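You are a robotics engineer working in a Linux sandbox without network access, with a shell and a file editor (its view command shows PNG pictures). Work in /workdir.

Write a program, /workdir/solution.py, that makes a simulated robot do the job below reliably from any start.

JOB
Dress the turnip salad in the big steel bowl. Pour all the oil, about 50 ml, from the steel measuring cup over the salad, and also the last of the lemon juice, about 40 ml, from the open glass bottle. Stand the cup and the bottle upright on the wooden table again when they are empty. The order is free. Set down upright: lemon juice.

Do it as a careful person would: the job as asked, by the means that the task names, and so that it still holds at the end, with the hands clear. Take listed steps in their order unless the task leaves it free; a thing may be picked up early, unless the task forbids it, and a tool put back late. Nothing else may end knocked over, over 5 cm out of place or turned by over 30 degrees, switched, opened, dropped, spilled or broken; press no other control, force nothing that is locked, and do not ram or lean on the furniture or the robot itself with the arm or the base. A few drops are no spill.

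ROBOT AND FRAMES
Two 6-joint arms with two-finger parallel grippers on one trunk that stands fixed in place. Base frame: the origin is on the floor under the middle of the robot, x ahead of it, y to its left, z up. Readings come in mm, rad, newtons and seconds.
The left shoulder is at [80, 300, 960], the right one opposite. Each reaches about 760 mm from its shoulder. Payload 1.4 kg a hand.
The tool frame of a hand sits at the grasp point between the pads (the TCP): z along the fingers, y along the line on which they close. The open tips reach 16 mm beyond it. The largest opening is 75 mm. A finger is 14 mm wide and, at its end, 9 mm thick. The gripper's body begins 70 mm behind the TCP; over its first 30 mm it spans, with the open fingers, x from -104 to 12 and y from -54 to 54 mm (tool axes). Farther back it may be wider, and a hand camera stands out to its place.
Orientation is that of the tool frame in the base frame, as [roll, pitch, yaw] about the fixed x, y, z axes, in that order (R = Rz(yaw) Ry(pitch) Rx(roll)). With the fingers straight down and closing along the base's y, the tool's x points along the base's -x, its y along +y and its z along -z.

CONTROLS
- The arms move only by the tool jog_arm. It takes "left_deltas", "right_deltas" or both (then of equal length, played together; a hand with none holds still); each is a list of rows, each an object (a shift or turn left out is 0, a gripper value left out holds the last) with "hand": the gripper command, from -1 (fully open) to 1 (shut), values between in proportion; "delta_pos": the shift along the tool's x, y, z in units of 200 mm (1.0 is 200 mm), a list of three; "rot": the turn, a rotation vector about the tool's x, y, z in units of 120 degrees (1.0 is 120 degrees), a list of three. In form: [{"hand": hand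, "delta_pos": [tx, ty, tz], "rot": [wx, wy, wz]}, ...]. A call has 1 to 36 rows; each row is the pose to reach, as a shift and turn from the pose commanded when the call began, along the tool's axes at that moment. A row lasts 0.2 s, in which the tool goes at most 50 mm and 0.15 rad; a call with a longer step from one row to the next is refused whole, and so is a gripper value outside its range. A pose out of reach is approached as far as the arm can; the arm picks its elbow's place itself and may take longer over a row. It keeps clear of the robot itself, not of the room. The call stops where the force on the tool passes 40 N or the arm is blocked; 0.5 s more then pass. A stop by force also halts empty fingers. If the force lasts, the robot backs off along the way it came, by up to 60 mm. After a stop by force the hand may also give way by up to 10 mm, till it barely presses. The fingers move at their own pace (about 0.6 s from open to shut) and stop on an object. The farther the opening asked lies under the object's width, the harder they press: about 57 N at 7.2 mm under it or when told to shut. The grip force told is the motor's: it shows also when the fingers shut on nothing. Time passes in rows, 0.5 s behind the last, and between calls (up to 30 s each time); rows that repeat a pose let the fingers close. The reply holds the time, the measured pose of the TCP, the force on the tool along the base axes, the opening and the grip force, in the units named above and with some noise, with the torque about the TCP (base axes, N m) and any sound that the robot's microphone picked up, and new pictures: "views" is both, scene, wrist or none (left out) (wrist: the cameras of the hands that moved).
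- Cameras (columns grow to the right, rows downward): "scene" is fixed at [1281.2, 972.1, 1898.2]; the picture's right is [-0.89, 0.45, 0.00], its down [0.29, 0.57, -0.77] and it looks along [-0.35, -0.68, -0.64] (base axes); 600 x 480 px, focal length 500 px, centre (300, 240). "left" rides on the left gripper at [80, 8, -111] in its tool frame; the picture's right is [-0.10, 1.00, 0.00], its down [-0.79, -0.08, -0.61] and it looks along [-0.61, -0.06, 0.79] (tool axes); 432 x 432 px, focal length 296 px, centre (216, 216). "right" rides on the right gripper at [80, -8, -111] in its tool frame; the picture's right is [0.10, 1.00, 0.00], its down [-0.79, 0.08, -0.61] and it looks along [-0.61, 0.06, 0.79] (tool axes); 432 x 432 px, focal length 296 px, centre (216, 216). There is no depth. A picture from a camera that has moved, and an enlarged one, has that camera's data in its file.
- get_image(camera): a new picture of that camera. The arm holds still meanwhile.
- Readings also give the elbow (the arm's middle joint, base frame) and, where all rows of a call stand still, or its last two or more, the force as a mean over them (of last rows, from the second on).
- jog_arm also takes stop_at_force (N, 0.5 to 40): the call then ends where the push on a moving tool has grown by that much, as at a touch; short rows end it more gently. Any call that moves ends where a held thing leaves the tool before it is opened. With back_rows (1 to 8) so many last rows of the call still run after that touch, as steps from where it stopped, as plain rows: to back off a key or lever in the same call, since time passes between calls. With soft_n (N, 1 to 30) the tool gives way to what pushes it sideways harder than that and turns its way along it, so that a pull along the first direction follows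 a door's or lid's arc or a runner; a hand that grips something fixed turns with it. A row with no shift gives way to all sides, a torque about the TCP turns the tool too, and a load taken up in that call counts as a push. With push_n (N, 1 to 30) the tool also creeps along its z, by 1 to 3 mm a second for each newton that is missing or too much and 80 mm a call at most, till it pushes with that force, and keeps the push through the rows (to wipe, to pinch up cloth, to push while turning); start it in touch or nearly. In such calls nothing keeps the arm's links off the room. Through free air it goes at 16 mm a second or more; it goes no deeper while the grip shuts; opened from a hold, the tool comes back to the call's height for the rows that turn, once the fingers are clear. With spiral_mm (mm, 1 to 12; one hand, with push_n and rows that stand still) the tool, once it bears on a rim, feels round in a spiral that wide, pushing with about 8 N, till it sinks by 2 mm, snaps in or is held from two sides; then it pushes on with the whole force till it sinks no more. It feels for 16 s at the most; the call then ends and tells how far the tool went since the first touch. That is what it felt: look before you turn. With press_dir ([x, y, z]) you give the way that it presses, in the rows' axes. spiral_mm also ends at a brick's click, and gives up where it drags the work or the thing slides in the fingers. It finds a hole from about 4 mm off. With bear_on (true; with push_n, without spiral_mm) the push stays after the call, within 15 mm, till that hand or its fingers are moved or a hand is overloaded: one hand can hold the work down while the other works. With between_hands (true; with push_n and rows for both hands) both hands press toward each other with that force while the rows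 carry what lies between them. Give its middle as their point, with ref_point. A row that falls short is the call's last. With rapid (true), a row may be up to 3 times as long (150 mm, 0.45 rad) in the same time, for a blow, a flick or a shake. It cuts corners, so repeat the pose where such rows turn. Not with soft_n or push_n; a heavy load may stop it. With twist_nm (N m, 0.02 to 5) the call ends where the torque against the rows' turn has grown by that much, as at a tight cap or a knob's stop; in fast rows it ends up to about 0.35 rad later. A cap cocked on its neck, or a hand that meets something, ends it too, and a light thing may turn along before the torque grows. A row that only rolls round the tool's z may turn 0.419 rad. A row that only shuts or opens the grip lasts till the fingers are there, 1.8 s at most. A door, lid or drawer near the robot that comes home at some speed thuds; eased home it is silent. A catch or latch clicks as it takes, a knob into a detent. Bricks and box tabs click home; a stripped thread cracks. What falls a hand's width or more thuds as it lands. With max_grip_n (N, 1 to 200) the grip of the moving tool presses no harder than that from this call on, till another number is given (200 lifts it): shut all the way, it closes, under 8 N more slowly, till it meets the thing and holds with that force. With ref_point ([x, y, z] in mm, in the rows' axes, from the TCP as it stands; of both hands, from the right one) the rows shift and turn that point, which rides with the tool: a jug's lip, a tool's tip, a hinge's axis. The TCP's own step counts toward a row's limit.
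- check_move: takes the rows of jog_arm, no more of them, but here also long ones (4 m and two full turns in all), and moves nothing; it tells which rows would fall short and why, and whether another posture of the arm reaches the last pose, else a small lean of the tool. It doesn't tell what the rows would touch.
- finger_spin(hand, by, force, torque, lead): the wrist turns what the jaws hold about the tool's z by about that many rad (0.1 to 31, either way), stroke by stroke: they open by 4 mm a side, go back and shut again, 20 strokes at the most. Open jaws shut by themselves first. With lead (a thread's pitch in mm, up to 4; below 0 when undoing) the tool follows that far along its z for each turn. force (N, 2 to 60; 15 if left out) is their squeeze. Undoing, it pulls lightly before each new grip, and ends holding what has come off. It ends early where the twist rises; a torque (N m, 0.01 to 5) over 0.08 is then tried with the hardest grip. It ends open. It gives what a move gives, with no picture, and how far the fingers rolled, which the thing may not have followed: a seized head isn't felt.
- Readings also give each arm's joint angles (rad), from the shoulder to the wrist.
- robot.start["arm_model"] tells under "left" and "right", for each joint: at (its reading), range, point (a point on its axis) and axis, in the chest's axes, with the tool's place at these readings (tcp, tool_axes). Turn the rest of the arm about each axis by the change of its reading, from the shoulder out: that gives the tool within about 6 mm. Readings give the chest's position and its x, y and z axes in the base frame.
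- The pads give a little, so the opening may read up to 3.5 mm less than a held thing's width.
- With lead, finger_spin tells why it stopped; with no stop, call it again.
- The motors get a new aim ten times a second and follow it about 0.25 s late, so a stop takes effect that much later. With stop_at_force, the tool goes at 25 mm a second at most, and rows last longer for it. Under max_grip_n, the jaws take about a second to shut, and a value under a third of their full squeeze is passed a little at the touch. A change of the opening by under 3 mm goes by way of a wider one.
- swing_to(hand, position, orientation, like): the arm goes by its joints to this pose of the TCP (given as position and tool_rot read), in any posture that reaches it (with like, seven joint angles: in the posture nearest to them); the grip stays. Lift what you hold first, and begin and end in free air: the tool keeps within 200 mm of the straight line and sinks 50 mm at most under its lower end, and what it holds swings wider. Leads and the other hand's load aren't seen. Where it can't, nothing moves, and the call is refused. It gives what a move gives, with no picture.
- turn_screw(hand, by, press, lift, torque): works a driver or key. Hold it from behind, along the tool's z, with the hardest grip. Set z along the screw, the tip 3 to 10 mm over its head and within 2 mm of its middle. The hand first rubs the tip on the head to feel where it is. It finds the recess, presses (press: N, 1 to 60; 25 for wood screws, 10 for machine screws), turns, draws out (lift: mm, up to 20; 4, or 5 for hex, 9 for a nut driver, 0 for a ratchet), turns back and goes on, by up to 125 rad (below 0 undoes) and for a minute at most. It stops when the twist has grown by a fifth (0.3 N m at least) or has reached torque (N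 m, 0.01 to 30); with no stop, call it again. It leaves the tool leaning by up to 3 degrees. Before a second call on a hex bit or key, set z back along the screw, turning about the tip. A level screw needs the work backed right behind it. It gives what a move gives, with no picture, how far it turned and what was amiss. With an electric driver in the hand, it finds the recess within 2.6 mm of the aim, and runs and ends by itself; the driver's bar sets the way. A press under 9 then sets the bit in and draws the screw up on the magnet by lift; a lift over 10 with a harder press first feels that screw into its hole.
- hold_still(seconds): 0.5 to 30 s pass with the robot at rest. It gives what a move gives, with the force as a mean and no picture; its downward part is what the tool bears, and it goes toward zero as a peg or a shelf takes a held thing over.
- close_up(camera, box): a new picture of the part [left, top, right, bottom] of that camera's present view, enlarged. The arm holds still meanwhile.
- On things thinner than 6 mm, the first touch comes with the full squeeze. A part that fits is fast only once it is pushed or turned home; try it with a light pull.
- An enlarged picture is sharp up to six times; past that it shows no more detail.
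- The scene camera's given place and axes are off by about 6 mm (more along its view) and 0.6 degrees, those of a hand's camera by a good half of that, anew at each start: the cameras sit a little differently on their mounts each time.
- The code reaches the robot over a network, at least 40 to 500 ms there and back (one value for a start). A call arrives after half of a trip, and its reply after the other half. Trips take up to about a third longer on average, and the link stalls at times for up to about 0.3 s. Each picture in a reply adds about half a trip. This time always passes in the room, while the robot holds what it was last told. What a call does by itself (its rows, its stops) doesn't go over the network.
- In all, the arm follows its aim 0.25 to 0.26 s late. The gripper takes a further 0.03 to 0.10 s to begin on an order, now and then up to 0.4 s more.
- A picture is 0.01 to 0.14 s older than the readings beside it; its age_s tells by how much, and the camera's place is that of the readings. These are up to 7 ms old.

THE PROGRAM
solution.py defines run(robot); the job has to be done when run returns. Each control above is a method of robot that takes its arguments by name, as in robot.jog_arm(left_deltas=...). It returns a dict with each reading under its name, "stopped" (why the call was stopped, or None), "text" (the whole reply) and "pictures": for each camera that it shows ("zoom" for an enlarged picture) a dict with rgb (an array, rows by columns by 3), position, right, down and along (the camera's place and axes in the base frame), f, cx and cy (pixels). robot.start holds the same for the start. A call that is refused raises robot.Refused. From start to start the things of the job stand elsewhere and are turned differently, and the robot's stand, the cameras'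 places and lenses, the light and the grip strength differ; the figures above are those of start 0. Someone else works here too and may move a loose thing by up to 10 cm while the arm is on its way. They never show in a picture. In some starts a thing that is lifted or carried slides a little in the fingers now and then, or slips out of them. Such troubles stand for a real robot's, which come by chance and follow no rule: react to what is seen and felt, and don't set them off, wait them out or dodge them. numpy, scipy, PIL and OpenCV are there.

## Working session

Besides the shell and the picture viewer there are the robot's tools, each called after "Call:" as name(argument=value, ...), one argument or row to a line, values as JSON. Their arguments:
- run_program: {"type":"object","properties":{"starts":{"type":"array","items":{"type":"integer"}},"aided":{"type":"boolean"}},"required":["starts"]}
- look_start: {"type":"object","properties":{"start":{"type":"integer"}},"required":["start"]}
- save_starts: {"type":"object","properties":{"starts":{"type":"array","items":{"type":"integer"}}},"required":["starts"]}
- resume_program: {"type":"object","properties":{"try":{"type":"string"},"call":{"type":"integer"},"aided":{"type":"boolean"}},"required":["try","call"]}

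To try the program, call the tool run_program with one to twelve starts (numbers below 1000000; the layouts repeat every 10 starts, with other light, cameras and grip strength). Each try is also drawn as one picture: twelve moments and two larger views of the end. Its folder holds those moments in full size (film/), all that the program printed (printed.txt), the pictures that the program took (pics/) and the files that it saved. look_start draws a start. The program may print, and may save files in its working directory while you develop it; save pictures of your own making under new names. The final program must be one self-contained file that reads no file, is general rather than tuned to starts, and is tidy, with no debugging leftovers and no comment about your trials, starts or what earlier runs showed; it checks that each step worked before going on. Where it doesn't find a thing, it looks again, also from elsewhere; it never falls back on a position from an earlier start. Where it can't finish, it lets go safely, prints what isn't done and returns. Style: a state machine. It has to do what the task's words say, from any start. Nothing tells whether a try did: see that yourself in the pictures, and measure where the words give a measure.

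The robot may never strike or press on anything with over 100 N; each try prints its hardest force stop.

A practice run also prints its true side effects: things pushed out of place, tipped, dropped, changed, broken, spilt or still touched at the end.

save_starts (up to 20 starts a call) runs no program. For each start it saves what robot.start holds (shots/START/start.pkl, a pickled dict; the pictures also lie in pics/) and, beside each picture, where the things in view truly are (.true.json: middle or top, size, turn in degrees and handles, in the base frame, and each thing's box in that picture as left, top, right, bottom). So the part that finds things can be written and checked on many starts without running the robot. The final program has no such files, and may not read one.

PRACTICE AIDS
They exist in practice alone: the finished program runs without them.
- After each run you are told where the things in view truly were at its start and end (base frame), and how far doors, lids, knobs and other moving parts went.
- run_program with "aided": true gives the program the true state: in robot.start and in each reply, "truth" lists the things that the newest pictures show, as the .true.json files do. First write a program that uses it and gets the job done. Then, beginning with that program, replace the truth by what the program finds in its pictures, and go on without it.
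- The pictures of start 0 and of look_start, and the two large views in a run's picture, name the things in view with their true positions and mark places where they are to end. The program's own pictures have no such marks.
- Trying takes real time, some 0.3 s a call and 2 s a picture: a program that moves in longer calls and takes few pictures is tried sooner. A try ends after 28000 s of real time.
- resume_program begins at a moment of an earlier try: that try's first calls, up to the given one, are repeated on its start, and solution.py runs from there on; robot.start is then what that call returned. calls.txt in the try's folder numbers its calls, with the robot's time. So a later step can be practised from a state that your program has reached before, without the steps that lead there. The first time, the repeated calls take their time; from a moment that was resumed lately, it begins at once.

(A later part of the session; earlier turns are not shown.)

```bash
cd /workdir/dev; cat p2_plan.py; cat p4_arm.py
```

```text
# ---------------------------------------------------------------- planning

JOINT_ROOM = 0.07
RIM_GAP = 42.0
LIFT = 40.0
OFF_CENTRE = ((10, 0.0), (32, 1.5), (52, 4.0), (72, 12.0))     # pouring so much short of the bowl's middle, and its cost


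@dataclass
class Grasp:
    """The tool's pose in the standing vessel's frame, and the vessel's pose in the tool frame once it is held."""
    tool: tuple
    hold: tuple
    approach: np.ndarray    # shifts from the grasp to the places from which the hand looks on its way in


@dataclass
class Pour:
    carry: tuple            # from the lifted vessel to above the bowl
    tip: tuple              # from there to the full tilt
    cost: float

    def tipping(self, hold, low, high):
        """The part of the tipping during which the vessel's tilt lies between two angles."""
        tilt = np.maximum.accumulate(tilt_of(self.tip[1] @ hold[1]))
        return pick(self.tip, slice(np.searchsorted(tilt, low), max(np.searchsorted(tilt, high), 1)))


def loaded_balls(arm, path, vessel, hold):
    centres, radii = arm.balls(path, vessel.held_width[1])
    load = place(compose(path, hold), vessel.balls[:, :3])
    return np.concatenate([centres, load], -2), np.r_[radii, vessel.balls[:, 3]]


def cup_grasps(slant):
    """Pinches of the wall, well above the oil, with the fingers slanting along it. The handle is too thin to pinch safely."""
    around, flip = grid(rad(np.arange(40, 321, 8)), [0, np.pi])
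    wall = turn('z', around - np.pi / 2)
    R = wall @ turn('x', -CUP_TAPER) @ turn('z', flip) @ turn('y', np.pi - slant)
    position = rotate(wall, [0, CUP.radius - 3, CUP.height - 12]) + 2 * R[..., 2] * [1, 1, 0]
    return (position, R), np.tile(50 * UP, (len(R), 1, 1))


def bottle_grasps(slant):
    """Grasps round the body from all sides, with the fingers sloping down a little."""
    heading = turn('z', rad(np.arange(-180, 180, 6)))
    ahead = heading[..., 0]
    approach = np.stack([up * UP - back * ahead for back, up in ((155, 65), (115, 32), (80, 10), (50, 0))], 1)
    return (BOTTLE.grip_point + 0 * ahead, heading @ turn('y', np.pi - slant)), approach


def rate_grasps(arm, table, vessel, tool, approach):
    """A cost for each grasp's tight spots; infinite where it is out of reach or would touch something."""
    stand = table.standing[vessel]
    at = compose(stand, tool)
    near = approach[:, -1]
    room, gap, own_gap, low = np.inf, np.inf, np.inf, np.inf
    for offset in (0 * near, near / 2, LIFT * UP + 0 * near, *np.swapaxes(approach, 0, 1)):
        pose = shifted(at, offset)
        centres, radii = arm.balls(pose, OPEN_WIDTH)
        room = np.minimum(room, arm.joints(pose)[1])
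        gap = np.minimum(gap, table.clearance(centres, radii, skip=vessel))
        own_gap = np.minimum(own_gap, gaps_to(vessel, stand, centres, radii)[..., 14:].min(-1))
        if vessel is CUP:
            own_gap = np.minimum(own_gap, handle_distance((centres - stand[0]) @ stand[1], radii).min(-1))
        beyond = centres[..., 6:, 0] + radii[6:] > stand[0][0] + 60
        floor = table.height + np.where(beyond, CLUTTER_HEIGHT - 5, 20)
        low = np.minimum(low, (centres[..., 6:, 2] - radii[6:] - floor).min(-1))
    cost = (np.maximum(0.3 - room, 0) * 8 + np.maximum(40 - gap, 0) / 4 + np.maximum(20 - own_gap, 0) / 8
            + np.maximum(10 - low, 0) / 10 + np.abs(arm.joints(at)[0][..., 4]) * (3 if vessel is BOTTLE else 0.5))
    return np.where((room > JOINT_ROOM) & (gap > 8) & (own_gap > 6) & (low > 0), cost, np.inf)


def plan_grasp(arm, table, vessel):
    """The grasp that is best for taking the vessel and for emptying it, if possible with reach to spare; or None."""
    for off_centre, slant in product((OFF_CENTRE[:2], OFF_CENTRE), vessel.slants):
        tool, approach = cup_grasps(slant) if vessel is CUP else bottle_grasps(slant)
        cost, options = rate_grasps(arm, table, vessel, tool, approach), []
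        for _ in range(7):
            i = np.argmin(cost)
            if not np.isfinite(cost[i]) or len(options) == 3:
                break
            grasp = Grasp(pick(tool, i), invert(pick(tool, i)), approach[i])
            lifted = shifted(compose(table.standing[vessel], grasp.tool), LIFT * UP)
            pour = plan_pour(arm, table, vessel, grasp.hold, lifted, off_centre)
            if pour:
                options.append((cost[i] + pour.cost / 5, grasp))
            cost[angle_between(tool[1], tool[1][i]) < rad(20 if pour else 10)] = np.inf
        if options:
            return min(options, key=lambda option: option[0])[1]
    return None


def wrist_rotation(wrist):
    return turn('y', wrist[..., 0]) @ turn('x', wrist[..., 1]) @ turn('z', wrist[..., 2])


def neighbours(shape):
    """All pairs of neighbouring nodes of a grid, as two arrays of flat indices."""
    nodes = np.stack(grid(*[np.arange(n) for n in shape]), -1)
    beside = nodes[:, None] + np.stack(grid(*[[-1, 0, 1]] * len(shape)), -1)
    inside = ((beside >= 0) & (beside < shape)).all(-1)
    return np.nonzero(inside)[0], np.ravel_multi_index(beside[inside].T, shape)


def smoothed(corners, n):
    """So many points along the line through the corners, rounded off, with its ends kept."""
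    share = np.linspace(0, len(corners) - 1, n)
    points = np.stack([np.interp(share, np.arange(len(corners)), c) for c in corners.T], -1)
    padded = np.pad(points, ((15, 15), (0, 0)), 'reflect', reflect_type='odd')
    return ndimage.gaussian_filter1d(padded, 3.5, axis=0)[15:-15]


def pouring_poses(arm, table, vessel, hold, wrist, nearer):
    """Tool poses with the given wrist angles (pitch, yaw, roll) that put the vessel's lip over the bowl,
    nearer to the arm than its middle by so much, and as low as the bowl's rim and the table allow. Returns the poses and the lip's places."""
    M = wrist_rotation(wrist)
    axis = (M @ hold[1])[..., 2]
    downhill = axis * axis[..., 2:] - UP
    downhill = downhill / np.maximum(np.linalg.norm(downhill, axis=-1, keepdims=True), 0.6)
    reach = M @ hold[0] + vessel.height * axis + vessel.mouth_radius * downhill
    # Until the flow may start, the lip can stay back toward the shoulder, which saves reach.
    early = vessel.flow_tilt - np.arccos(np.clip(axis[..., 2:], -1, 1))
    to = table.bowl[:2] - arm.base[:2]
    ahead = turn('z', np.arctan2(to[1], to[0]))
    back = np.maximum(np.interp(early, rad([-25, 0, 8, 25]), [0, 55, 75, 120]), nearer) + nearer * ramp(early, 0, rad(18))
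    to = to - back * unit(to) - vessel.throw * rotate(ahead, axis)[..., :2]
    aside = (M @ WRIST_TO_TCP + reach)[..., 1]
    swing = turn('z', np.arctan2(to[..., 1], to[..., 0]) - np.arcsin(np.clip(aside / np.linalg.norm(to, axis=-1), -1, 1)))
    rim = table.height + BOWL.height + RIM_GAP
    lip = np.concatenate([arm.base[:2] + to, np.full_like(early, rim)], -1)
    pose = lip - rotate(swing, reach), swing @ M
    centres, radii = loaded_balls(arm, pose, vessel, hold)
    outside = np.linalg.norm(centres[..., :2] - table.bowl[:2], axis=-1) - BOWL.radius - radii
    floor = np.maximum(rim - 1.5 * np.maximum(outside - 25, 0), table.height + CLUTTER_HEIGHT + 20)
    rise = np.maximum((floor + radii - centres[..., 2]).max(-1), 0)[..., None] * UP
    return shifted(pose, rise), lip + rise


def rate_pouring(arm, table, vessel, hold, pose, lip):
    """A cost for each pouring pose; infinite where it is out of reach, touches something or wets the hand."""
    room = arm.joints(pose)[1]
    gap = table.clearance(*loaded_balls(arm, pose, vessel, hold), skip=vessel)
    R = pose[1] @ hold[1]
    flowing = tilt_of(R) > vessel.flow_tilt
    centres, radii = arm.balls(pose, vessel.held_width[1])
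    offset = centres - lip[..., None, :]
    offset[..., 2] = np.maximum(offset[..., 2], 0)
    dry = np.where(flowing, (np.linalg.norm(offset, axis=-1) - radii).min(-1), np.inf)
    over_handle = flowing & (vessel is CUP) & (-R[..., 2, 0] > 0.5 * np.hypot(R[..., 2, 0], R[..., 2, 1]))
    drop = np.where(flowing, lip[..., 2] - table.height - BOWL.height, 0)
    cost = drop / 25 + np.maximum(0.25 - room, 0) * 10 + np.maximum(50 - dry, 0) / 8
    return np.where((room > JOINT_ROOM) & (gap > 15) & (dry > 25) & ~over_handle, cost, np.inf)


def plan_carry(arm, table, vessel, hold, start, end):
    """A clear way for the held vessel between a place just above the table and a place above the bowl."""
    first, last = compose(start, hold), compose(end, hold)
    inward = unit((arm.base - first[0]) * [1, 1, 0])
    away = unit((first[0] - table.bowl) * [1, 1, 0])
    rise = max(last[0][2] - first[0][2], 0)
    spin = Rotation.from_matrix(first[1].T @ last[1]).as_rotvec()
    best, best_cost = None, np.inf
    for turned, pull, push, extra in zip(*grid([0, 0.5, 1], [0, 60, 120], [0, 50], [0, 20])):
        via = (first[0] + (rise + extra) * UP + pull * inward + push * away,
               first[1] @ Rotation.from_rotvec(turned * spin).as_matrix())
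        steps = [shifted(first, 0.4 * rise * UP)] if turned == 0 else []
        path = compose(through(first, *steps, via, last), invert(hold))
        centres, radii = loaded_balls(arm, path, vessel, hold)
        room, gap = arm.joints(path)[1].min(), table.clearance(centres, radii, skip=vessel).min()
        start_gap = table.clearance(*loaded_balls(arm, start, vessel, hold), skip=vessel)
        if room > JOINT_ROOM - 0.03 and gap > min(15, start_gap - 3) and table.headroom(centres, radii).min() > 15:
            cost = len(path[0]) / 20 + max(0.2 - room, 0) * 15 + max(30 - gap, 0) / 5 + turned + (pull + push) / 60
            if cost < best_cost:
                best, best_cost = path, cost
    return best


def plan_pour(arm, table, vessel, hold, start, off_centre=OFF_CENTRE):
    """How to bring the held vessel from the tool pose start over the bowl and tip it empty, or None.
    The tipping is the cheapest way through a grid of wrist angles along which the tilt keeps growing."""
    axes = rad(np.arange(30, 181, 7.5)), rad(np.arange(-80, 81, 8)), rad(np.linspace(-112, 112, 23))
    wrist = np.stack(grid(*axes), -1)
    tilt = tilt_of(wrist_rotation(wrist) @ hold[1])
    cost, nearer = np.full(len(wrist), np.inf), np.zeros(len(wrist))
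    for distance, penalty in off_centre:
        todo = np.flatnonzero((tilt < vessel.empty_tilt + rad(10)) & (cost > 3 + penalty))
        pose, lip = pouring_poses(arm, table, vessel, hold, wrist[todo], distance)
        ok = arm.joints(pose)[1] > JOINT_ROOM
        rated = rate_pouring(arm, table, vessel, hold, pick(pose, ok), lip[ok]) + penalty
        better = rated < cost[todo[ok]]
        cost[todo[ok][better]], nearer[todo[ok][better]] = rated[better], distance
    ends = np.flatnonzero(np.isfinite(cost) & (tilt > vessel.empty_tilt))
    starts = np.flatnonzero(np.isfinite(cost) & (tilt < vessel.safe_tilt))
    if not len(ends) or not len(starts):
        return None
    a, b = neighbours([len(axis) for axis in axes])
    a, b = pick((a, b), np.isfinite(cost[a] + cost[b]) & (tilt[b] > tilt[a] + rad(1)))
    weight = np.linalg.norm(wrist[b] - wrist[a], axis=1) * (cost[a] + cost[b] + 2)
    graph = sparse.csr_matrix((weight, (b, a)), (len(wrist), len(wrist)))
    to_go, onward, _ = dijkstra(graph, indices=ends, min_only=True, return_predecessors=True)
    first = pouring_poses(arm, table, vessel, hold, wrist[starts], nearer[starts, None])[0]
    total = to_go[starts] + 2 * cost[starts] + 2 * angle_between(first[1], start[1]) + 12 * tilt[starts]
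    for i in best_apart(wrist[starts], -total, rad(18), 6):
        nodes = [starts[i]]
        while onward[nodes[-1]] >= 0:
            nodes.append(onward[nodes[-1]])
        way = smoothed(np.c_[wrist[nodes], ndimage.maximum_filter1d(nearer[nodes], 3)], 60)
        tip = pouring_poses(arm, table, vessel, hold, way[:, :3], way[:, 3:])[0]
        tip[0][:, 2] = ndimage.uniform_filter1d(ndimage.maximum_filter1d(tip[0][:, 2], 5), 5, mode='nearest')
        if arm.joints(tip)[1].min() < JOINT_ROOM / 2:
            continue
        if table.clearance(*loaded_balls(arm, tip, vessel, hold), skip=vessel).min() < 12:
            continue
        carry = plan_carry(arm, table, vessel, hold, start, pick(tip, 0))
        if carry is not None:
            return Pour(carry, tip, total[i])
    return None


def plan_travel(arm, table, start, end):
    """A way for the open hand that keeps as clear of the table and of each thing as its ends allow, or None."""
    def gaps(path):
        centres, radii = arm.balls(path, OPEN_WIDTH)
        things = [gaps_to(thing, pose, centres, radii).min() for thing, pose in table.standing.items()]
        return np.array(things + [table.headroom(centres, radii).min() - table.unknown_height])

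    raised = [np.array([0, -lean, -fold, lean + fold, 0, 0]) for lean, fold in ((0.25, 0), (0.3, 0.25), (0.6, 0))]
    qa, qb = arm.joints(start)[0], arm.joints(end)[0]
    vias = [[]] + [[q + lift] for lift in raised for q in (qb, qa, (qa + qb) / 2)] + [[qa + lift, qb + lift] for lift in raised]
    paths = []
    for via in vias:
        poses = [start] + [arm.pose(np.clip(q, JOINT_LOW + 0.12, JOINT_HIGH - 0.12)) for q in via] + [end]
        paths.append(join(*[arm.swing_path(a, b) for a, b in zip(poses, poses[1:])]))
    for wanted in (80, 50, 25):
        need = np.minimum(np.minimum(gaps(start), gaps(end)) - 3, wanted)
        for path in paths:
            if (gaps(path) > need).all():
                return path
    return None


def plan_overview(arm, table, points, aside=0.0):
    """A pose well clear of everything from which the hand's camera shows the points, or None.
    It looks from the side of the shoulder, turned by aside."""
    middle = points.mean(0)
    distance, slope, veer, nod = grid(np.arange(200, 481, 35), rad(np.arange(15, 71, 5)), rad(np.arange(-45, 46, 15)),
                                      rad([14, 19, 24]))
    heading = turn('z', np.arctan2(*(middle - arm.base)[1::-1]) + aside + veer)
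    eye = middle - distance[:, None] * (heading @ turn('y', slope))[..., 0]
    R = heading @ turn('y', np.pi / 2 + slope + nod)
    poses = eye - R @ arm.camera[0], R
    local = place(invert(compose(poses, arm.camera)), points)
    centres, radii = arm.balls(poses, OPEN_WIDTH)
    room = arm.joints(poses)[1]
    # The hand's true aim is off by some degrees, so the points should stay in view with the camera nodding.
    seen = np.mean([arm.in_view(local @ turn('x', error)).mean(-1) for error in rad([-6, 0, 6])], axis=0)
    gap = table.clearance(centres, radii)
    cost = 16 * (1 - seen) + distance / 100 + np.maximum(0.2 - room, 0) * 8 + np.abs(veer) - 3 * slope + ramp(gap, 130, 70) * 2
    usable = (room > JOINT_ROOM) & (gap > 70) & (table.headroom(centres, radii) > table.unknown_height + 50) & (seen > 0.4)
    return pick(poses, np.argmin(np.where(usable, cost, np.inf))) if usable.any() else None


def plan_return(arm, table, vessel, hold, home, start):
    """The tool's pose for standing the vessel on a free place at or beside its old one, and the way to just
    above there; or None."""
    aside = np.array([0, np.sign(home[0][1] - table.bowl[1]), 0])
    for distance in (0, 25, 50, 75, 100):
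        spot = shifted(home, distance * aside)
        if table.clearance(*arm.balls(spot, OPEN_WIDTH), skip=vessel) < 2:
            continue
        if table.clearance(*loaded_balls(arm, spot, vessel, hold), skip=vessel) < 5:
            continue
        above = shifted(spot, LIFT * UP)
        path = plan_carry(arm, table, vessel, hold, above, start)
        if path is not None:
            return spot, join(backward(path), line(pick(path, 0), above))
    return None


# ---------------------------------------------------------------- driving an arm

ROW_SECONDS, MAX_ROWS = 0.2, 36
MAX_GIVE = 0.2


class Arm(ArmModel):
    """One arm of the robot. Its joints give under load, so it tells apart the pose that is wanted (goal),
    the pose that was commanded to get there (aim) and the pose that is read (measured)."""

    def __init__(self, robot, side):
        super().__init__(side)
        self.robot = robot
        self.read(robot.start)
        self.aim = self.goal = self.measured

    def read(self, reply):
        self.measured = (np.array(reply[self.side + '_position'], float),
                         Rotation.from_euler('xyz', reply[self.side + '_tool_rot']).as_matrix())
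        self.opening = reply[self.side + '_gripper_width']

    def give(self, pose):
        """By how much each joint's command lies beyond the pose."""
        return np.clip(self.joints(self.aim)[0] - self.joints(pose)[0], -MAX_GIVE, MAX_GIVE)

    def jog(self, rows, hand=None):
        """Send one call with the given poses as its rows; tells whether it ran to its end."""
        poses = [self.aim] + [pick(rows, i) for i in range(len(rows[0]))]
        rows = join(*[line(a, b, 48.0, 0.145) for a, b in zip(poses, poses[1:])])
        shift, spin = compose(invert(self.aim), rows)
        spin = Rotation.from_matrix(spin).as_rotvec()
        deltas = [{'delta_pos': (s / 200).tolist(), 'rot': (w / rad(120)).tolist()} for s, w in zip(shift, spin)]
        if hand is not None:
            deltas = [dict(row, hand=hand) for row in deltas]
        give = self.give(self.measured)
        try:
            reply = self.robot.jog_arm(**{self.side + '_deltas': deltas})
        except self.robot.Refused as refusal:
            print(f'A move of the {self.side} arm was refused: {refusal}')
            return False
        self.read(reply)
        if not reply['stopped'] and 'out of reach' not in reply['text']:
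            self.aim = pick(rows, -1)
            return True
        self.goal = self.measured
        self.aim = self.goal if 'now the measured one' in reply['text'] else self.pose(self.joints(self.goal)[0] + give)
        return False

    def follow(self, path, speed=160.0, spin=0.55, rows_per_call=MAX_ROWS - 6, adapt=True, as_long_as=None):
        """Go smoothly along the path at speed (mm/s) and spin (rad/s) at most; tells whether it got to the end.
        With adapt, each call makes up for the give that the joints showed at the end of the last one.
        The test as_long_as is made after each call."""
        p, R = np.vstack([self.goal[0], path[0]]), np.concatenate([self.goal[1][None], path[1]])
        seconds = np.maximum(np.linalg.norm(np.diff(p, axis=0), axis=1) / speed, angle_between(R[:-1], R[1:]) / spin)
        clock = np.r_[0, np.cumsum(seconds + 1e-6)]
        calls = int(np.ceil(clock[-1] / (ROW_SECONDS * (rows_per_call - 2))))
        n = int(np.ceil(clock[-1] / calls / ROW_SECONDS)) + 2
        pace = np.minimum(np.minimum(np.arange(1, n + 1), np.arange(n, 0, -1)) / 3, 1)
        for call in range(calls):
            index = np.interp((call + np.cumsum(pace) / pace.sum()) / calls * clock[-1], clock, np.arange(len(clock)))
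            i = np.minimum(index.astype(int), len(p) - 2)
            f = (index - i)[:, None]
            step = Rotation.from_matrix(np.swapaxes(R[i], 1, 2) @ R[i + 1]).as_rotvec()
            rows = p[i] + f * (p[i + 1] - p[i]), R[i] @ Rotation.from_rotvec(f * step).as_matrix()
            give = self.give(self.goal)
            if adapt:
                give = give + np.minimum(np.arange(1, n + 1) / min(n, 5), 1)[:, None] * (self.give(self.measured) - give)
            q = np.clip(self.joints(rows)[0] + give, JOINT_LOW + 0.015, JOINT_HIGH - 0.015)
            q[:, 2] = np.maximum(q[:, 2], FOREARM_BEND + 0.1)
            if not self.jog(self.pose(q)):
                return False
            self.goal = pick(rows, -1)
            if as_long_as and not as_long_as():
                return False
        return True

    def go(self, pose, **options):
        return self.follow(line(self.goal, pose), **options)

    def miss(self):
        return np.linalg.norm(self.goal[0] - self.measured[0])

    def settle(self, within=1.5):
        """Take out what sag and friction leave between the tool and its goal."""
        for _ in range(4):
            if self.miss() < within or not self.go(self.goal):
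                break
        return self.miss() < within + 5

    def lower_to_touch(self, lowest):
        """Go down in short steps until the tool stays behind; tells whether it did so above the given height."""
        lag = max(self.measured[0][2] - self.goal[0][2], 0)
        while self.measured[0][2] > lowest:
            if not self.go(shifted(self.goal, -5 * UP), adapt=False):
                return True
            if self.measured[0][2] - self.goal[0][2] > lag + 11:
                return True
        return False

    def relax(self, give):
        """Stay where the tool is, with the command only so far beyond it as an empty hand needs."""
        self.goal = self.measured
        self.jog(line(self.aim, self.pose(self.joints(self.goal)[0] + give), 6.0))

    def grip(self, shut):
        self.jog(pick(line(self.aim, self.aim), [0] * 4), hand=1.0 if shut else -1.0)
```

```bash
cd /workdir/dev; cat p5_job.py
```

```text
# ---------------------------------------------------------------- the job

SURVEY_PLACES = ((560, 330), (560, 0), (560, -330))
MAX_SETBACKS, MAX_POURS = 8, 3


class State(Enum):
    RAISE_HANDS = auto()
    SURVEY = auto()
    NEXT_VESSEL = auto()
    CHOOSE_ARM = auto()
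    SIGHT = auto()
    APPROACH = auto()
    ALIGN = auto()
    BACK_OFF = auto()
    GRIP = auto()
    LIFT = auto()
    CARRY = auto()
    POUR = auto()
    CARRY_BACK = auto()
    SET_DOWN = auto()
    LET_GO = auto()
    INSPECT = auto()
    PARK = auto()
    DONE = auto()


@dataclass
class Chore:
    """How far the emptying of one vessel has got."""
    vessel: Vessel
    setbacks: int = 0
    pours: int = 0
    empty: bool = False
    stands: bool = False
    trouble: str = 'it was not begun'

    @property
    def hopeless(self):
        return self.setbacks >= MAX_SETBACKS or self.pours >= MAX_POURS


class Job:
    """A state machine: each state is the method of its name, which does one step, checks it and names the next."""

    def __init__(self, robot):
        self.robot = robot
        self.eyes = Eyes(robot)
        self.arms = [Arm(robot, 'left'), Arm(robot, 'right')]
        self.table = Table(USUAL_TABLE_HEIGHT, {})
        self.chores = [Chore(CUP), Chore(BOTTLE)]
        self.waiting = list(self.chores)
        self.chore = self.arm = self.grasp = self.plan = None
        self.home = None            # the tool's pose at which it takes the vessel and stands it down
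        self.empty_give = None      # the joints' give there without a load
        self.slid = 0.0             # how far the bottle has slid down in the fingers

    @property
    def vessel(self):
        return self.chore.vessel

    def run(self):
        state = State.RAISE_HANDS
        while state is not State.DONE:
            state = getattr(self, state.name.lower())()
        for chore in self.chores:
            if not chore.empty:
                print(f'Not done: the {chore.vessel.contents} was not seen to be all poured ({chore.trouble}).')
            if not chore.stands:
                print(f'Not done: the {chore.vessel.name} was not seen standing on the table ({chore.trouble}).')

    # ---- helpers

    def note(self, trouble, state):
        print(f'{self.vessel.name}: {trouble}')
        self.chore.trouble = trouble
        self.chore.setbacks += 1
        return state

    def holding(self):
        return self.vessel.held_width[0] <= self.arm.opening <= self.vessel.held_width[1]

    def arms_nearest(self, position):
        return sorted(self.arms, key=lambda arm: np.linalg.norm(arm.base - position))

    def travel(self, arm, pose):
        path = plan_travel(arm, self.table, arm.goal, pose)
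        return path is not None and arm.follow(path)

    def bear(self, path, speed=70.0, spin=0.45):
        """Take the vessel gently along the path, as long as it is held well."""
        return self.arm.follow(path, speed, spin, rows_per_call=10, as_long_as=self.holding)

    def look_from_above(self, arm, thing, near, reach=170):
        """Find the thing with the hand's camera, from one side after another, and note where it stands."""
        points = near + np.r_[circle(thing.radius + 20, thing.height, 8), circle(thing.radius + 20, 0, 0 if thing is BOWL else 8)]
        if thing is CUP and thing in self.table.standing:
            points = np.r_[points, place(self.table.standing[CUP], CupLook.handle[0][::12])]
        for aside in (0.0, 0.7, -0.7):
            pose = plan_overview(arm, self.table, points, aside)
            if pose is not None and self.travel(arm, pose):
                sighting = self.eyes.find(thing, near, reach, arm)
                if sighting:
                    self.table.put(thing, sighting.stand)
                    return sighting
        return None

    def look_from_afar(self, thing, places, reach):
        """Find the thing near one of the places with the scene camera, and note where it stands."""
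        sightings = [self.eyes.find(thing, self.table.spot(near), reach) for near in places]
        best = max(filter(None, sightings), key=lambda sighting: sighting.score, default=None)
        if best:
            self.table.put(thing, best.on_table(thing, self.table.height))
        return best

    def search(self, thing):
        """Look all over the table for the thing, first with the scene camera, then with the hands."""
        self.table.standing.pop(thing, None)
        if self.look_from_afar(thing, SURVEY_PLACES, 250):
            return True
        for near in map(self.table.spot, SURVEY_PLACES):
            arm = self.arms_nearest(near)[0]
            sighting = self.look_from_above(arm, thing, near, reach=250)
            self.travel(arm, arm.rest())
            if sighting:
                return True
        return False

    def glance_at(self, *things):
        """Bring the known places of the things up to date, as far as the scene camera shows them."""
        for thing in things:
            if thing in self.table.standing:
                self.look_from_afar(thing, [self.table.standing[thing][0]], 130)

    def bowl_has_moved(self):
        before = self.table.bowl
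        self.glance_at(BOWL)
        return np.linalg.norm(self.table.bowl - before) > 15

    def sight_thing(self, thing):
        sighting = self.look_from_above(self.arm, thing, self.table.standing[thing][0])
        if not sighting and self.search(thing):
            sighting = self.look_from_above(self.arm, thing, self.table.standing[thing][0])
        return sighting

    def sight_vessel(self):
        """Find the vessel, and note whether it stands and whether the pouring has left it empty."""
        sighting, look = self.sight_thing(self.vessel), LOOKS[self.vessel]
        self.chore.stands = bool(sighting)
        if sighting and self.chore.pours:
            self.chore.empty = look.liquid(sighting.view, sighting.apparent) < look.empty_below
        return sighting

    def leaning_grasp(self, lean):
        """The tool's pose for the grasp, with as much of the hand's error of aim made up for as the joints allow."""
        position, R = compose(self.table.standing[self.vessel], self.grasp.tool)
        spin = Rotation.from_matrix(lean).as_rotvec()
        stops = position + np.r_[self.grasp.approach, [0 * UP, LIFT * UP]]
        for share in (1.0, 0.75, 0.5, 0.25, 0.0):
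            leaning = Rotation.from_rotvec(share * spin).as_matrix() @ R
            if self.arm.joints((stops, leaning))[1].min() > JOINT_ROOM:
                break
        return position, leaning

    def after_mishap(self):
        """What to do when a move with the vessel has ended early: it is never let go of in the air."""
        arm = self.arm
        if arm.opening < CUP.held_width[0]:
            return self.note('it slipped out of the fingers', State.LET_GO)
        if self.vessel is BOTTLE and not self.holding():
            self.slid = np.interp(arm.opening, *BOTTLE_SHOULDER) - BOTTLE.grip_point[2]
        over_home = np.linalg.norm((arm.measured[0] - self.home[0])[:2]) < 25
        trouble = 'the arm was stopped' if self.holding() else 'it has slid in the fingers'
        return self.note(trouble, State.SET_DOWN if over_home else State.CARRY_BACK)

    # ---- states

    def raise_hands(self):
        for arm in self.arms:
            up = arm.aimed(arm.goal[0] + [-10, 0, 105], rad(5))
            if not (arm.follow(join(line(arm.goal, up), arm.swing_path(up, arm.rest()))) or self.travel(arm, arm.rest())):
                print(f'The {arm.side} hand could not be raised above the table.')
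                return State.DONE
        return State.SURVEY

    def survey(self):
        sighting = self.look_from_afar(BOWL, SURVEY_PLACES, 250)
        if sighting:
            self.eyes.scene_shift[2] = np.clip(self.table.height - sighting.stand[0][2], -40, 40)
            self.table.put(BOWL, sighting.stand)
            self.table.set_height(sighting.stand[0][2] + self.eyes.scene_shift[2])
        for thing in (BOWL, CUP, BOTTLE):
            if thing not in self.table.standing:
                self.search(thing)
        return State.NEXT_VESSEL

    def next_vessel(self):
        if not self.waiting:
            return State.DONE
        self.chore = self.waiting.pop(0)
        for thing in (BOWL, self.vessel):
            if thing not in self.table.standing and not self.search(thing):
                return self.note(f'the {thing.name} was not found', State.NEXT_VESSEL)
        self.arm = None
        return State.CHOOSE_ARM

    def choose_arm(self):
        arms = self.arms_nearest(self.table.standing[self.vessel][0])
        able = next((arm for arm in arms if plan_grasp(arm, self.table, self.vessel)), arms[0])
        if self.arm and self.arm is not able and not self.travel(self.arm, self.arm.rest()):
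            return self.note('the hand did not get out of the way', State.SIGHT)
        self.arm = able
        return State.SIGHT

    def sight(self):
        if self.chore.hopeless:
            return State.PARK
        if not self.sight_thing(BOWL):
            return self.note('the bowl was not found', State.PARK)
        from_afar = self.eyes.find(BOWL, self.table.bowl, 130)
        if from_afar:
            self.eyes.scene_shift += self.table.bowl - from_afar.on_table(BOWL, self.table.height)[0]
        self.glance_at(CUP, BOTTLE)
        if not self.sight_vessel():
            return self.note('it was not found', State.PARK)
        return State.PARK if self.chore.empty else State.APPROACH

    def approach(self):
        self.grasp = plan_grasp(self.arm, self.table, self.vessel)
        if not self.grasp:
            return self.note('no grasp was found from which it can be poured', State.CHOOSE_ARM)
        self.home = self.leaning_grasp(np.eye(3))
        if not self.travel(self.arm, shifted(self.home, self.grasp.approach[0])):
            return self.note('the hand did not get to it', State.SIGHT)
        return State.ALIGN

    def align(self):
        arm, vessel, look = self.arm, self.vessel, LOOKS[self.vessel]
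        lean, slack = np.eye(3), 14.0
        for offset in self.grasp.approach:
            for _ in range(4):
                if not (arm.go(shifted(self.home, offset), speed=80.0) and arm.settle(within=3.0)):
                    return self.note('the hand was held up on its way in', State.BACK_OFF)
                tool, stand = arm.measured[0], self.table.standing[vessel]
                guess = tool + lean @ (stand[0] - tool), lean @ stand[1]
                apparent, score = look.track(self.eyes.whole(arm), guess, slack)
                found = levelled(vessel, apparent, tool)
                if (score < look.enough_close or np.linalg.norm(found[0] - stand[0]) > 3.5 * slack
                        or angle_between(found[1], stand[1]) > rad(15) or tilt_of(apparent[1]) > rad(11)):
                    return self.note('it is not where it was seen', State.BACK_OFF)
                self.eyes.scene_shift[2] += found[0][2] - self.table.height
                self.table.set_height(found[0][2])
                self.table.put(vessel, (found[0], stand[1]))
                lean, slack = lean_of(apparent[1]), 7.0
                before, self.home = self.home, self.leaning_grasp(lean)
                if np.linalg.norm(self.home[0] - before[0]) < 6 and angle_between(self.home[1], before[1]) < rad(4):
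                    break
            else:
                return self.note('the pictures of it do not agree', State.BACK_OFF)
        return State.GRIP

    def back_off(self):
        self.arm.go(shifted(self.home, self.grasp.approach[0]), speed=70.0)
        self.glance_at(self.vessel)
        return State.SIGHT

    def grip(self):
        arm = self.arm
        if not (arm.follow(through(arm.goal, shifted(self.home, self.grasp.approach[-1]), self.home), speed=50.0)
                and arm.settle()):
            return self.note('the hand was held up on its way in', State.LET_GO)
        self.empty_give, self.slid, self.plan = arm.give(arm.measured), 0.0, None
        arm.grip(shut=True)
        return State.LIFT if self.holding() else self.note('the fingers missed it', State.LET_GO)

    def lift(self):
        self.chore.stands = False
        lifted = self.bear(line(self.arm.goal, shifted(self.home, LIFT * UP))) and self.arm.settle(within=10.0)
        return State.CARRY if lifted and self.holding() else self.after_mishap()

    def carry(self):
        arm, vessel = self.arm, self.vessel
        self.glance_at(BOWL)
        plan = plan_pour(arm, self.table, vessel, self.grasp.hold, arm.goal)
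        if plan is None:
            return self.note('no way was found to pour it', State.CARRY_BACK)
        self.plan = plan
        for leg in (plan.carry, plan.tipping(self.grasp.hold, 0, vessel.flow_tilt - rad(10))):
            if not self.bear(leg):
                return self.after_mishap()
            if self.bowl_has_moved():
                return self.note('the bowl has moved', State.CARRY_BACK if self.chore.hopeless else State.CARRY)
        return State.POUR

    def pour(self):
        arm, vessel, tip = self.arm, self.vessel, self.plan.tip
        tipped = self.bear(self.plan.tipping(self.grasp.hold, vessel.flow_tilt - rad(10), np.pi), spin=0.22)
        if tipped:
            self.robot.hold_still(seconds=vessel.drain_seconds)
            self.chore.pours += 1
        reached = np.argmin(angle_between(tip[1], arm.goal[1]))
        upright = arm.follow(backward(pick(tip, slice(reached + 1))), 110.0, 0.5, rows_per_call=12)
        return State.CARRY_BACK if tipped and upright and self.holding() else self.after_mishap()

    def carry_back(self):
        arm, vessel = self.arm, self.vessel
        self.glance_at(BOWL)
        hold = compose(self.grasp.hold, (-self.slid * UP, np.eye(3)))
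        way = plan_return(arm, self.table, vessel, hold, shifted(self.home, self.slid * UP), arm.goal)
        if way:
            self.home, path = shifted(way[0], -self.slid * UP), way[1]
        else:
            path = shifted(backward(self.plan.carry), self.slid * UP) if self.plan else line(arm.goal, arm.goal)
        if not arm.follow(path, 90.0, 0.45, rows_per_call=12) and not self.chore.hopeless:
            return self.note('the arm was stopped on its way back', State.CARRY_BACK)
        return State.SET_DOWN if arm.opening >= CUP.held_width[0] else self.after_mishap()

    def set_down(self):
        arm = self.arm
        if not self.slid and arm.goal[0][2] > self.home[0][2] + LIFT - 5:
            arm.go(shifted(self.home, (LIFT - 10) * UP), speed=50.0)
        touched = arm.lower_to_touch(self.home[0][2] - 25)
        arm.relax(self.empty_give)
        self.table.put(self.vessel, levelled(self.vessel, compose(self.home, self.grasp.hold), self.home[0]))
        return State.LET_GO if touched else self.note('the table was not felt under it', State.LET_GO)

    def let_go(self):
        arm = self.arm
        arm.grip(shut=False)
        away = through(arm.goal, *[shifted(arm.goal, offset) for offset in self.grasp.approach[::-1]])
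        in_reach = np.cumprod(arm.joints(away)[1] > 0).sum()
        arm.follow(pick(away, slice(max(in_reach, 1))), speed=70.0)
        return State.INSPECT if self.chore.pours else State.SIGHT

    def inspect(self):
        if not self.sight_vessel():
            return self.note('it was not found again', State.PARK)
        return State.PARK if self.chore.empty else self.note('something still shows in it', State.SIGHT)

    def park(self):
        self.travel(self.arm, self.arm.rest())
        return State.NEXT_VESSEL


def run(robot):
    Job(robot).run()
```

```bash
cd /workdir/dev; cat p3_vision.py p3b_find.py
```

```text
# ---------------------------------------------------------------- seeing

class View:
    """A picture with its camera. For a hand's camera, the part that the fingers may cover counts as unseen."""

    def __init__(self, picture, arm=None, shift=0.0):
        self.pose = np.asarray(picture['position']) + shift, np.c_[picture['right'], picture['down'], picture['along']]
        self.focal, self.centre = picture['f'], np.array([picture['cx'], picture['cy']])
        self.rgb = np.ascontiguousarray(picture['rgb'], np.float32) / 255
        self.size = np.array(self.rgb.shape[1::-1])
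        self.free = np.ones(self.rgb.shape[:2], np.float32)
        self.lean_slack = rad(4) if arm else rad(0.5)
        if arm:
            self.free *= arm.in_view(100 * self.rays(1))
        self.fields = {}

    def rays(self, step):
        u, v = np.meshgrid(*[(np.arange(0.5, n, step) - c) / self.focal for n, c in zip(self.size, self.centre)])
        return np.dstack([u, v, np.ones_like(u)])

    def points_at_height(self, z, step, up=UP):
        """Where a grid of pixels meets a level plane, if up is how the vertical appears."""
        rays = self.rays(step).reshape(-1, 3) @ self.pose[1].T
        along = (z - self.pose[0][2]) / np.where(np.abs(rays @ up) < 0.02, np.inf, rays @ up)
        return (self.pose[0] + along[:, None] * rays)[along > 0]

    def project(self, points):
        local = (points - self.pose[0]) @ self.pose[1]
        return self.centre + self.focal * local[..., :2] / np.maximum(local[..., 2:], 1.0)

    def pixels_per_mm(self, point):
        return self.focal / max((point - self.pose[0]) @ self.pose[1][:, 2], 30.0)

    @staticmethod
    def sample(image, pixels):
        flat = (pixels - 0.5).astype(np.float32).reshape(-1, pixels.shape[-2], 2)
        parts = [cv2.remap(image, flat[i:i + 30000], None, cv2.INTER_LINEAR) for i in range(0, len(flat), 30000)]
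        return np.concatenate(parts).reshape(pixels.shape[:-1] + image.shape[2:])

    def at(self, image, pose, points):
        return self.sample(image, self.project(place(pose, points)))

    def average(self, image, pose, points):
        """The image's mean over those of the points that are in view."""
        pixels = self.project(place(pose, points))
        seen = self.sample(self.free, pixels)
        return (self.sample(image, pixels) * seen).sum(-1) / np.maximum(seen.sum(-1), len(points) / 6)

    @cached_property
    def gradients(self):
        lab = cv2.GaussianBlur(cv2.cvtColor(self.rgb, cv2.COLOR_RGB2Lab) * np.float32([1, 1.5, 1.5]), (0, 0), 1.0)
        return cv2.Scharr(lab, -1, 1, 0) / 32, cv2.Scharr(lab, -1, 0, 1) / 32

    @cached_property
    def warmth(self):
        """About 0 for steel, and well above it for wood, salad and oil."""
        red, _, blue = cv2.split(cv2.GaussianBlur(self.rgb, (0, 0), 1.0))
        return (red - blue) / (red + blue + 0.1)

    @cached_property
    def steel(self):
        """From 0 to 1: how much greyer than the table's wood each pixel is."""
        wood = max(np.percentile(self.warmth[self.free > 0], 75), 0.2)
        return ramp(self.warmth / wood, 0.9, 0.55)

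    @cached_property
    def salad(self):
        """From 0 to 1: how yellow and full of edges it is round each pixel."""
        gx, gy = self.gradients
        return ramp(cv2.GaussianBlur(np.hypot(gx[..., 0], gy[..., 0]), (0, 0), 3), 1.0, 2.5) * ramp(self.warmth, 0.15, 0.3)

    @cached_property
    def yellowness(self):
        """Above 0 for oil and juice, below it for the redder wood."""
        red, green, blue = cv2.split(cv2.GaussianBlur(self.rgb, (0, 0), 1.0))
        return (2 * green - red - blue) / (red + green + blue + 0.1)

    @cached_property
    def greenness(self):
        red, green, blue = cv2.split(cv2.GaussianBlur(self.rgb, (0, 0), 0.6))
        return (green - np.maximum(red, blue)) / (red + green + blue + 0.15)

    def edges(self, spread):
        """The edges' directions as doubled angles, scaled by the contrast nearby and spread over so many pixels."""
        if spread not in self.fields:
            gx, gy = self.gradients
            power = (gx * gx + gy * gy).sum(-1)
            scale = np.sqrt(power + 1e-6) * (np.sqrt(cv2.GaussianBlur(power, (0, 0), 5)) + 1.0)
            field = np.dstack([(gx * gx - gy * gy).sum(-1), 2 * (gx * gy).sum(-1)]) * (self.free / scale)[..., None]
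            self.fields[spread] = cv2.GaussianBlur(field, (0, 0), spread) * float(np.sqrt(1 + spread ** 2 / 2))
        return self.fields[spread]

    def trace(self, pose, outline):
        """The pixels of an outline's points, and its normals there."""
        pixels = self.project(place(pose, outline[0]))
        ahead = unit(self.project(place(pose, outline[0] + outline[1])) - pixels)
        return pixels, ahead[..., ::-1] * [-1, 1]

    def edge_strength(self, pixels, normals, spread):
        field, nx, ny = self.sample(self.edges(spread), pixels), normals[..., 0], normals[..., 1]
        return field[..., 0] * (nx * nx - ny * ny) + field[..., 1] * 2 * nx * ny

    def match(self, pose, outline, spread, least_seen=0.7):
        """How much of the outline's visible part lies on edges, from about 0 to 1."""
        pixels, normals = self.trace(pose, outline)
        seen = np.maximum(self.sample(self.free, pixels).mean(-1), least_seen)
        return np.tanh(self.edge_strength(pixels, normals, spread)).mean(-1) / seen

    def snap(self, poses, outline, width, height, height_slack):
        """Draw the poses onto the edges within width pixels of the outline, and toward standing on the table."""
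        position, R = poses
        stiffness = np.diag(np.array([300, 300, 300, self.lean_slack, self.lean_slack, 1.0]) ** -2.0)
        for width in np.geomspace(max(width, 2.5), 2.5, 10):
            pixels, normals = self.trace((position, R), outline)
            offsets = np.linspace(-width, width, 15)
            across = pixels[..., None, :] + offsets[:, None] * normals[..., None, :]
            strength = np.maximum(self.edge_strength(across, normals[..., None, :], 0.7 if width < 9 else 1.5), 0)
            pull = strength ** 3 * np.exp(-2.5 * (offsets / width) ** 2) + 1e-4
            miss = (pull * offsets).sum(-1) / pull.sum(-1)
            weight = np.tanh(3 * pull.max(-1)) / (1 + (2.5 * miss / width) ** 2) / (0.5 * width) ** 2
            points = place((position, R), outline[0])
            local = (points - self.pose[0]) @ self.pose[1]
            depth = np.maximum(local[..., 2:], 1.0)
            slope = np.concatenate([normals, -(normals * local[..., :2]).sum(-1, keepdims=True) / depth], -1)
            slope = slope @ self.pose[1].T * self.focal / depth
            J = np.concatenate([slope, np.cross(points - position[:, None], slope)], -1)
            up, away = R[..., 2], position - self.pose[0]
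            J = np.concatenate([J, np.c_[up, np.cross(up, away)][:, None]], 1)
            miss = np.c_[miss, height - self.pose[0][2] - (away * up).sum(-1)]
            weight = np.c_[weight, np.full(len(up), height_slack ** -2.0)]
            target = np.einsum('kni,kn->ki', J, weight * miss) - np.c_[0 * up, np.cross(UP, up)] @ stiffness
            step = np.linalg.solve(np.einsum('kni,kn,knj->kij', J, weight, J) + stiffness, target[..., None])[..., 0]
            position, R = position + step[:, :3], Rotation.from_rotvec(step[:, 3:]).as_matrix() @ R
        return position, R


def hoop(radius, z, n):
    """An outline is a pair: points, and short steps along the line from each."""
    points = circle(radius, z, n)
    return points, np.cross(UP, points) * 0.1 / radius


def polyline(corners, n):
    corners = np.asarray(corners, float)
    length = np.r_[0, np.cumsum(np.linalg.norm(np.diff(corners, axis=0), axis=1))]
    s = (np.arange(n) + 0.5) / n * length[-1]
    here, ahead = [np.stack([np.interp(t, length, c) for c in corners.T], -1) for t in (s, s + 0.1)]
    return here, ahead - here


def disc(radius, z):
    return np.concatenate([circle(radius * k / 3, z, 6 * k) for k in (1, 2, 3)])


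class Appearance:
    """How a thing shows in pictures: a level circle to search for, further outlines, and its colours."""
    radius = height = 0.0
    details = ()

    def __init__(self):
        self.circle = hoop(self.radius, self.height, 64)
        self.outline = join(self.circle, *self.details)

    def colours(self, view, poses):
        """From 0 to 1: how well the colours fit."""
        raise NotImplementedError

    def turned(self, view, poses):
        """The poses, turned about their own z so that the details fit."""
        return poses

    def score(self, view, poses, spread):
        return view.match(poses, self.circle, spread) * self.colours(view, poses)

    def top(self, pose):
        return pose[0] + self.height * pose[1][:, 2]

    def spread(self, view, foot):
        return float(np.clip(np.round(self.radius * view.pixels_per_mm(foot + self.height * UP) / 14), 1, 8))

    def search(self, view, near, reach):
        """The likeliest poses within reach of a place on the table, best first, each with its score."""
        spread = self.spread(view, near)
        across = unit(np.cross(near - view.pose[0], UP))
        guesses = []
        for nod in (-1.3, 0, 1.3) if view.lean_slack > rad(1) else (0,):
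            R = Rotation.from_rotvec(nod * view.lean_slack * across).as_matrix()
            feet = view.points_at_height(near[2] + self.height, 1.5 * spread, R[:, 2]) - self.height * R[:, 2]
            feet = feet[np.linalg.norm((feet - near)[:, :2], axis=1) < reach]
            guesses.append((feet, np.tile(R, (len(feet), 1, 1))))
        poses = join(*guesses)
        if not len(poses[0]):
            return []
        score = view.match(poses, pick(self.circle, slice(0, None, 4)), spread) + self.colours(view, poses)
        poses = view.snap(pick(poses, best_apart(poses[0], score, self.radius / 3, 12)), self.circle, 3 * spread, near[2], 15)
        poses = view.snap(self.turned(view, poses), self.outline, 2 * spread, near[2], 15)
        return self.ranked(view, poses, spread, near[2])

    def ranked(self, view, poses, spread, height):
        fine = max(0.7, spread / 4)
        score = self.score(view, poses, fine)
        above_table = view.pose[0][2] + ((poses[0] - view.pose[0]) * poses[1][..., 2]).sum(-1) - height
        rank = score * (0.5 + view.match(poses, self.outline, fine)) * (1 - 0.2 * ramp(np.abs(above_table), 25, 60))
        return [(pick(poses, i), score[i]) for i in best_apart(poses[0], rank, 2 * self.radius, 4)]

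    def refit(self, view, pose, height):
        """The best fit round about the pose, and its score: parts of an outline may have caught on wrong edges."""
        random, spread = np.random.default_rng(0), self.spread(view, pose[0])
        for _ in range(2):
            top = self.top(pose)
            lean = Rotation.from_rotvec(random.normal(0, 0.8 * view.lean_slack, (3000, 3)) * [1, 1, 0]).as_matrix()
            tops = top + (top - view.pose[0]) * random.normal(0, 0.09, (3000, 1)) + random.normal(0, self.radius / 10, (3000, 3))
            poses = tops + rotate(lean, pose[0] - top), lean @ pose[1]
            rough = view.match(poses, self.outline, max(spread / 2, 1.5))
            poses = join(pick(pose, None), pick(poses, best_apart(poses[0], rough, self.radius / 8, 16)))
            pose, score = self.ranked(view, view.snap(poses, self.outline, 1.5 * spread, height, 15), spread, height)[0]
        return pose, score

    def track(self, view, guess, slack):
        """The pose close to the guess that fits a picture from nearby, which may show only a part, and its score."""
        random = np.random.default_rng(0)
        middle = guess[0] + self.grip_point @ guess[1].T
        lean = Rotation.from_rotvec(random.normal(0, view.lean_slack * min(slack / 12, 1), (6000, 3))).as_matrix()
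        poses = middle + random.normal(0, slack, (6000, 3)) + rotate(lean, guess[0] - middle), lean @ guess[1]
        poses = self.facing(view, poses)
        poses = pick(poses, best_apart(poses[0], self.close_score(view, poses, 4.0), 2.0, 32))
        poses = view.snap(poses, self.close_outline, 14, guess[0][2], 25)
        score = self.close_score(view, poses, 1.0)
        astray = np.linalg.norm(place(poses, self.grip_point[None])[:, 0] - middle, axis=1) / slack
        best = np.argmax(score - 0.004 * astray ** 2)
        return pick(poses, best), score[best]

    def facing(self, view, poses):
        return poses


class BowlLook(Appearance):
    radius, height = BOWL.radius, BOWL.height - 1.5
    details = (hoop(113, BOWL.height - 1, 48),)
    surroundings = circle(160, height, 12)
    enough, enough_by_hand = 0.5, 0.62

    def colours(self, view, poses):
        return ramp(view.average(view.salad, poses, disc(70, self.height - 10)), 0.05, 0.25)


class CupLook(Appearance):
    radius, height = 39.3, 51.5
    handle = polyline([(x, y, HANDLE_HEIGHT) for x, y in (
        (48, 8.2), (80, 8.2), (100, 9.2), (115, 10.1), (121, 8.3), (124.5, 4), (125.3, 0),
        (124.5, -4), (121, -8.3), (115, -10.1), (100, -9.2), (80, -8.2), (48, -8.2))], 48)
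    details = (handle,)
    close_outline = join(hoop(radius, height, 64), handle)
    grip_point = CUP.grip_point
    surroundings = circle(150, height, 12)
    enough, enough_by_hand, enough_close = 0.6, 0.75, 0.5
    empty_below = 0.012

    def colours(self, view, poses):
        return ramp(view.average(view.steel, poses, disc(32, self.height)), 0.1, 0.45)

    def handle_score(self, view, poses, spread):
        blade = np.array([(x, y, HANDLE_HEIGHT) for x in range(52, 120, 11) for y in (-4, 4)])
        return view.match(poses, self.handle, spread) * (0.5 + 0.5 * view.average(view.steel, poses, blade))

    def turned(self, view, poses):
        R = poses[1][:, None] @ turn('z', rad(np.arange(0, 360, 1.5)))
        score = self.handle_score(view, (poses[0][:, None], R), min(self.spread(view, poses[0][0]), 3.0))
        return poses[0], R[np.arange(len(R)), score.argmax(1)]

    def score(self, view, poses, spread):
        rim = view.match(poses, self.circle, spread) * self.colours(view, poses)
        return np.sqrt(ramp(rim, 0, 1) * ramp(self.handle_score(view, poses, spread), 0, 1))

    def close_score(self, view, poses, spread):
        return view.match(poses, self.close_outline, spread, 0.3) * self.colours(view, poses)

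    def liquid(self, view, pose):
        """How much yellower the inside is low down than near the rim, as far as it shows through the opening."""
        eye = (view.pose[0] - pose[0]) @ pose[1]
        wall = np.concatenate([circle(36, z, 48) for z in range(2, 46, 2)] + [disc(30, 2)])
        through_rim = wall + (eye - wall) * (self.height - wall[:, 2:]) / (eye[2] - wall[:, 2:])
        wall = wall[np.hypot(*through_rim[:, :2].T) < self.radius - 4]
        low, high = wall[wall[:, 2] < 12], wall[wall[:, 2] > 24]
        if len(low) < 5:
            return 0.0
        return np.median(view.at(view.yellowness, pose, low)) - np.median(view.at(view.yellowness, pose, high))


class BottleLook(Appearance):
    """The glass hardly shows, but the green ring on its neck does, and so do the label and the juice."""
    radius, height = 15.5, 165.0
    juice = join(hoop(27.3, 21, 24), hoop(27.3, 3.5, 24))
    label = join(hoop(30, 42, 24), hoop(30, 105, 24))
    details = (juice, label)
    sides = join(*[polyline([(-4, s * r, low), (-4, s * r, high)], n)
                   for s in (1, -1) for r, low, high, n in ((27, 4, 21, 8), (29.7, 25, 105, 14))])
    close_outline = join(hoop(radius, height, 32), juice, sides, hoop(30, 42, 16), hoop(30, 105, 16))
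    grip_point = BOTTLE.grip_point
    surroundings = np.r_[circle(45, 0, 6), circle(45, 190, 6)]
    enough, enough_by_hand, enough_close = 0.55, 0.5, 0.38
    empty_below = 0.016

    def colours(self, view, poses):
        inside, on, outside = [view.at(view.greenness, poses, circle(r, self.height, 12)) for r in (6, 13.8, 22)]
        return ramp(ramp(on - np.maximum(inside, outside), 0.005, 0.035).mean(-1), 0.1, 0.75)

    def facing(self, view, poses):
        toward = rotate(np.swapaxes(poses[1], 1, 2), poses[0] - view.pose[0])
        return poses[0], poses[1] @ turn('z', np.arctan2(toward[:, 1], toward[:, 0]))

    def close_score(self, view, poses, spread):
        return view.match(poses, self.close_outline, spread, 0.6)

    def liquid(self, view, pose):
        """How much yellower the foot is than the table beside it."""
        pose = pick(self.facing(view, (pose[0][None], pose[1][None])), 0)
        inside, beside = [np.stack(grid([-15, -5, 5], across, [5, 10]), -1) for across in ([-12, -4, 4, 12], [-48, -40, 40, 48])]
        return np.median(view.at(view.yellowness, pose, inside)) - np.median(view.at(view.yellowness, pose, beside))


LOOKS = {BOWL: BowlLook(), CUP: CupLook(), BOTTLE: BottleLook()}


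@dataclass
class Sighting:
    view: View
    apparent: tuple         # the pose that fits the picture; it leans as much as the camera's aim is off
    stand: tuple            # the same, set level
    score: float

    def on_table(self, thing, height):
        """The stand, moved along the line of sight until it is on a table of this height."""
        ray = LOOKS[thing].top(self.stand) - self.view.pose[0]
        return shifted(self.stand, ray * (height - self.stand[0][2]) / ray[2])


def levelled(thing, apparent, pivot):
    """The pose of a standing thing that appears to lean, with the lean taken out by a turn about the pivot."""
    back = lean_of(apparent[1]).T
    return pivot + back @ (apparent[0] - pivot), back @ apparent[1] if thing is CUP else np.eye(3)


class Eyes:
    """The cameras: a hand's where an arm is named, else the scene camera."""

    def __init__(self, robot):
        self.robot = robot
        self.scene_shift = np.zeros(3)

    def whole(self, arm):
        return View(self.robot.get_image(camera=arm.side)['pictures'][arm.side], arm)

    def enlarged(self, whole, arm, points):
        pixels = whole.project(points)
        half = np.clip((np.ptp(pixels, axis=0) / whole.size).max() / 2, 1 / 12, 0.48) * whole.size
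        middle = np.clip((pixels.min(0) + pixels.max(0)) / 2, half, whole.size - half)
        box = np.r_[middle - half, middle + half].round().astype(int).tolist()
        picture = self.robot.close_up(camera=arm.side if arm else 'scene', box=box)['pictures']['zoom']
        return View(picture, arm, 0.0 if arm else self.scene_shift)

    def guesses(self, look, whole, arm, near, reach):
        """Poses worth a closer look. A hand's camera tries an enlarged view of the expected place first."""
        if arm:
            around = circle(look.radius + 65, 0, 8) @ whole.pose[1].T
            views = [self.enlarged(whole, arm, near + look.height * UP + around), whole]
        else:
            views = [self.enlarged(whole, arm, near + circle(reach + look.radius, look.height, 12))]
        return [pose for view in views for pose, score in look.search(view, near, reach)[:3] if score > 0.1]

    def find(self, thing, near, reach, arm=None):
        """A sighting of the thing, standing within reach of a place on the table, or None."""
        look = LOOKS[thing]
        whole = self.whole(arm) if arm else View(self.robot.start['pictures']['scene'], shift=self.scene_shift)
        for guess in self.guesses(look, whole, arm, near, reach):
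            view = self.enlarged(whole, arm, place(guess, look.surroundings))
            for pose, _ in look.search(view, np.r_[look.top(guess)[:2], near[2]], 80 + look.radius / 2)[:1]:
                pose, score = look.refit(view, pose, near[2])
                stand = levelled(thing, pose, arm.measured[0] if arm else look.top(pose))
                likely = tilt_of(pose[1]) < rad(12) and np.linalg.norm(stand[0] - near) < reach + 50
                if likely and score > (look.enough_by_hand if arm else look.enough):
                    return Sighting(view, pose, stand, score)
        return None
```

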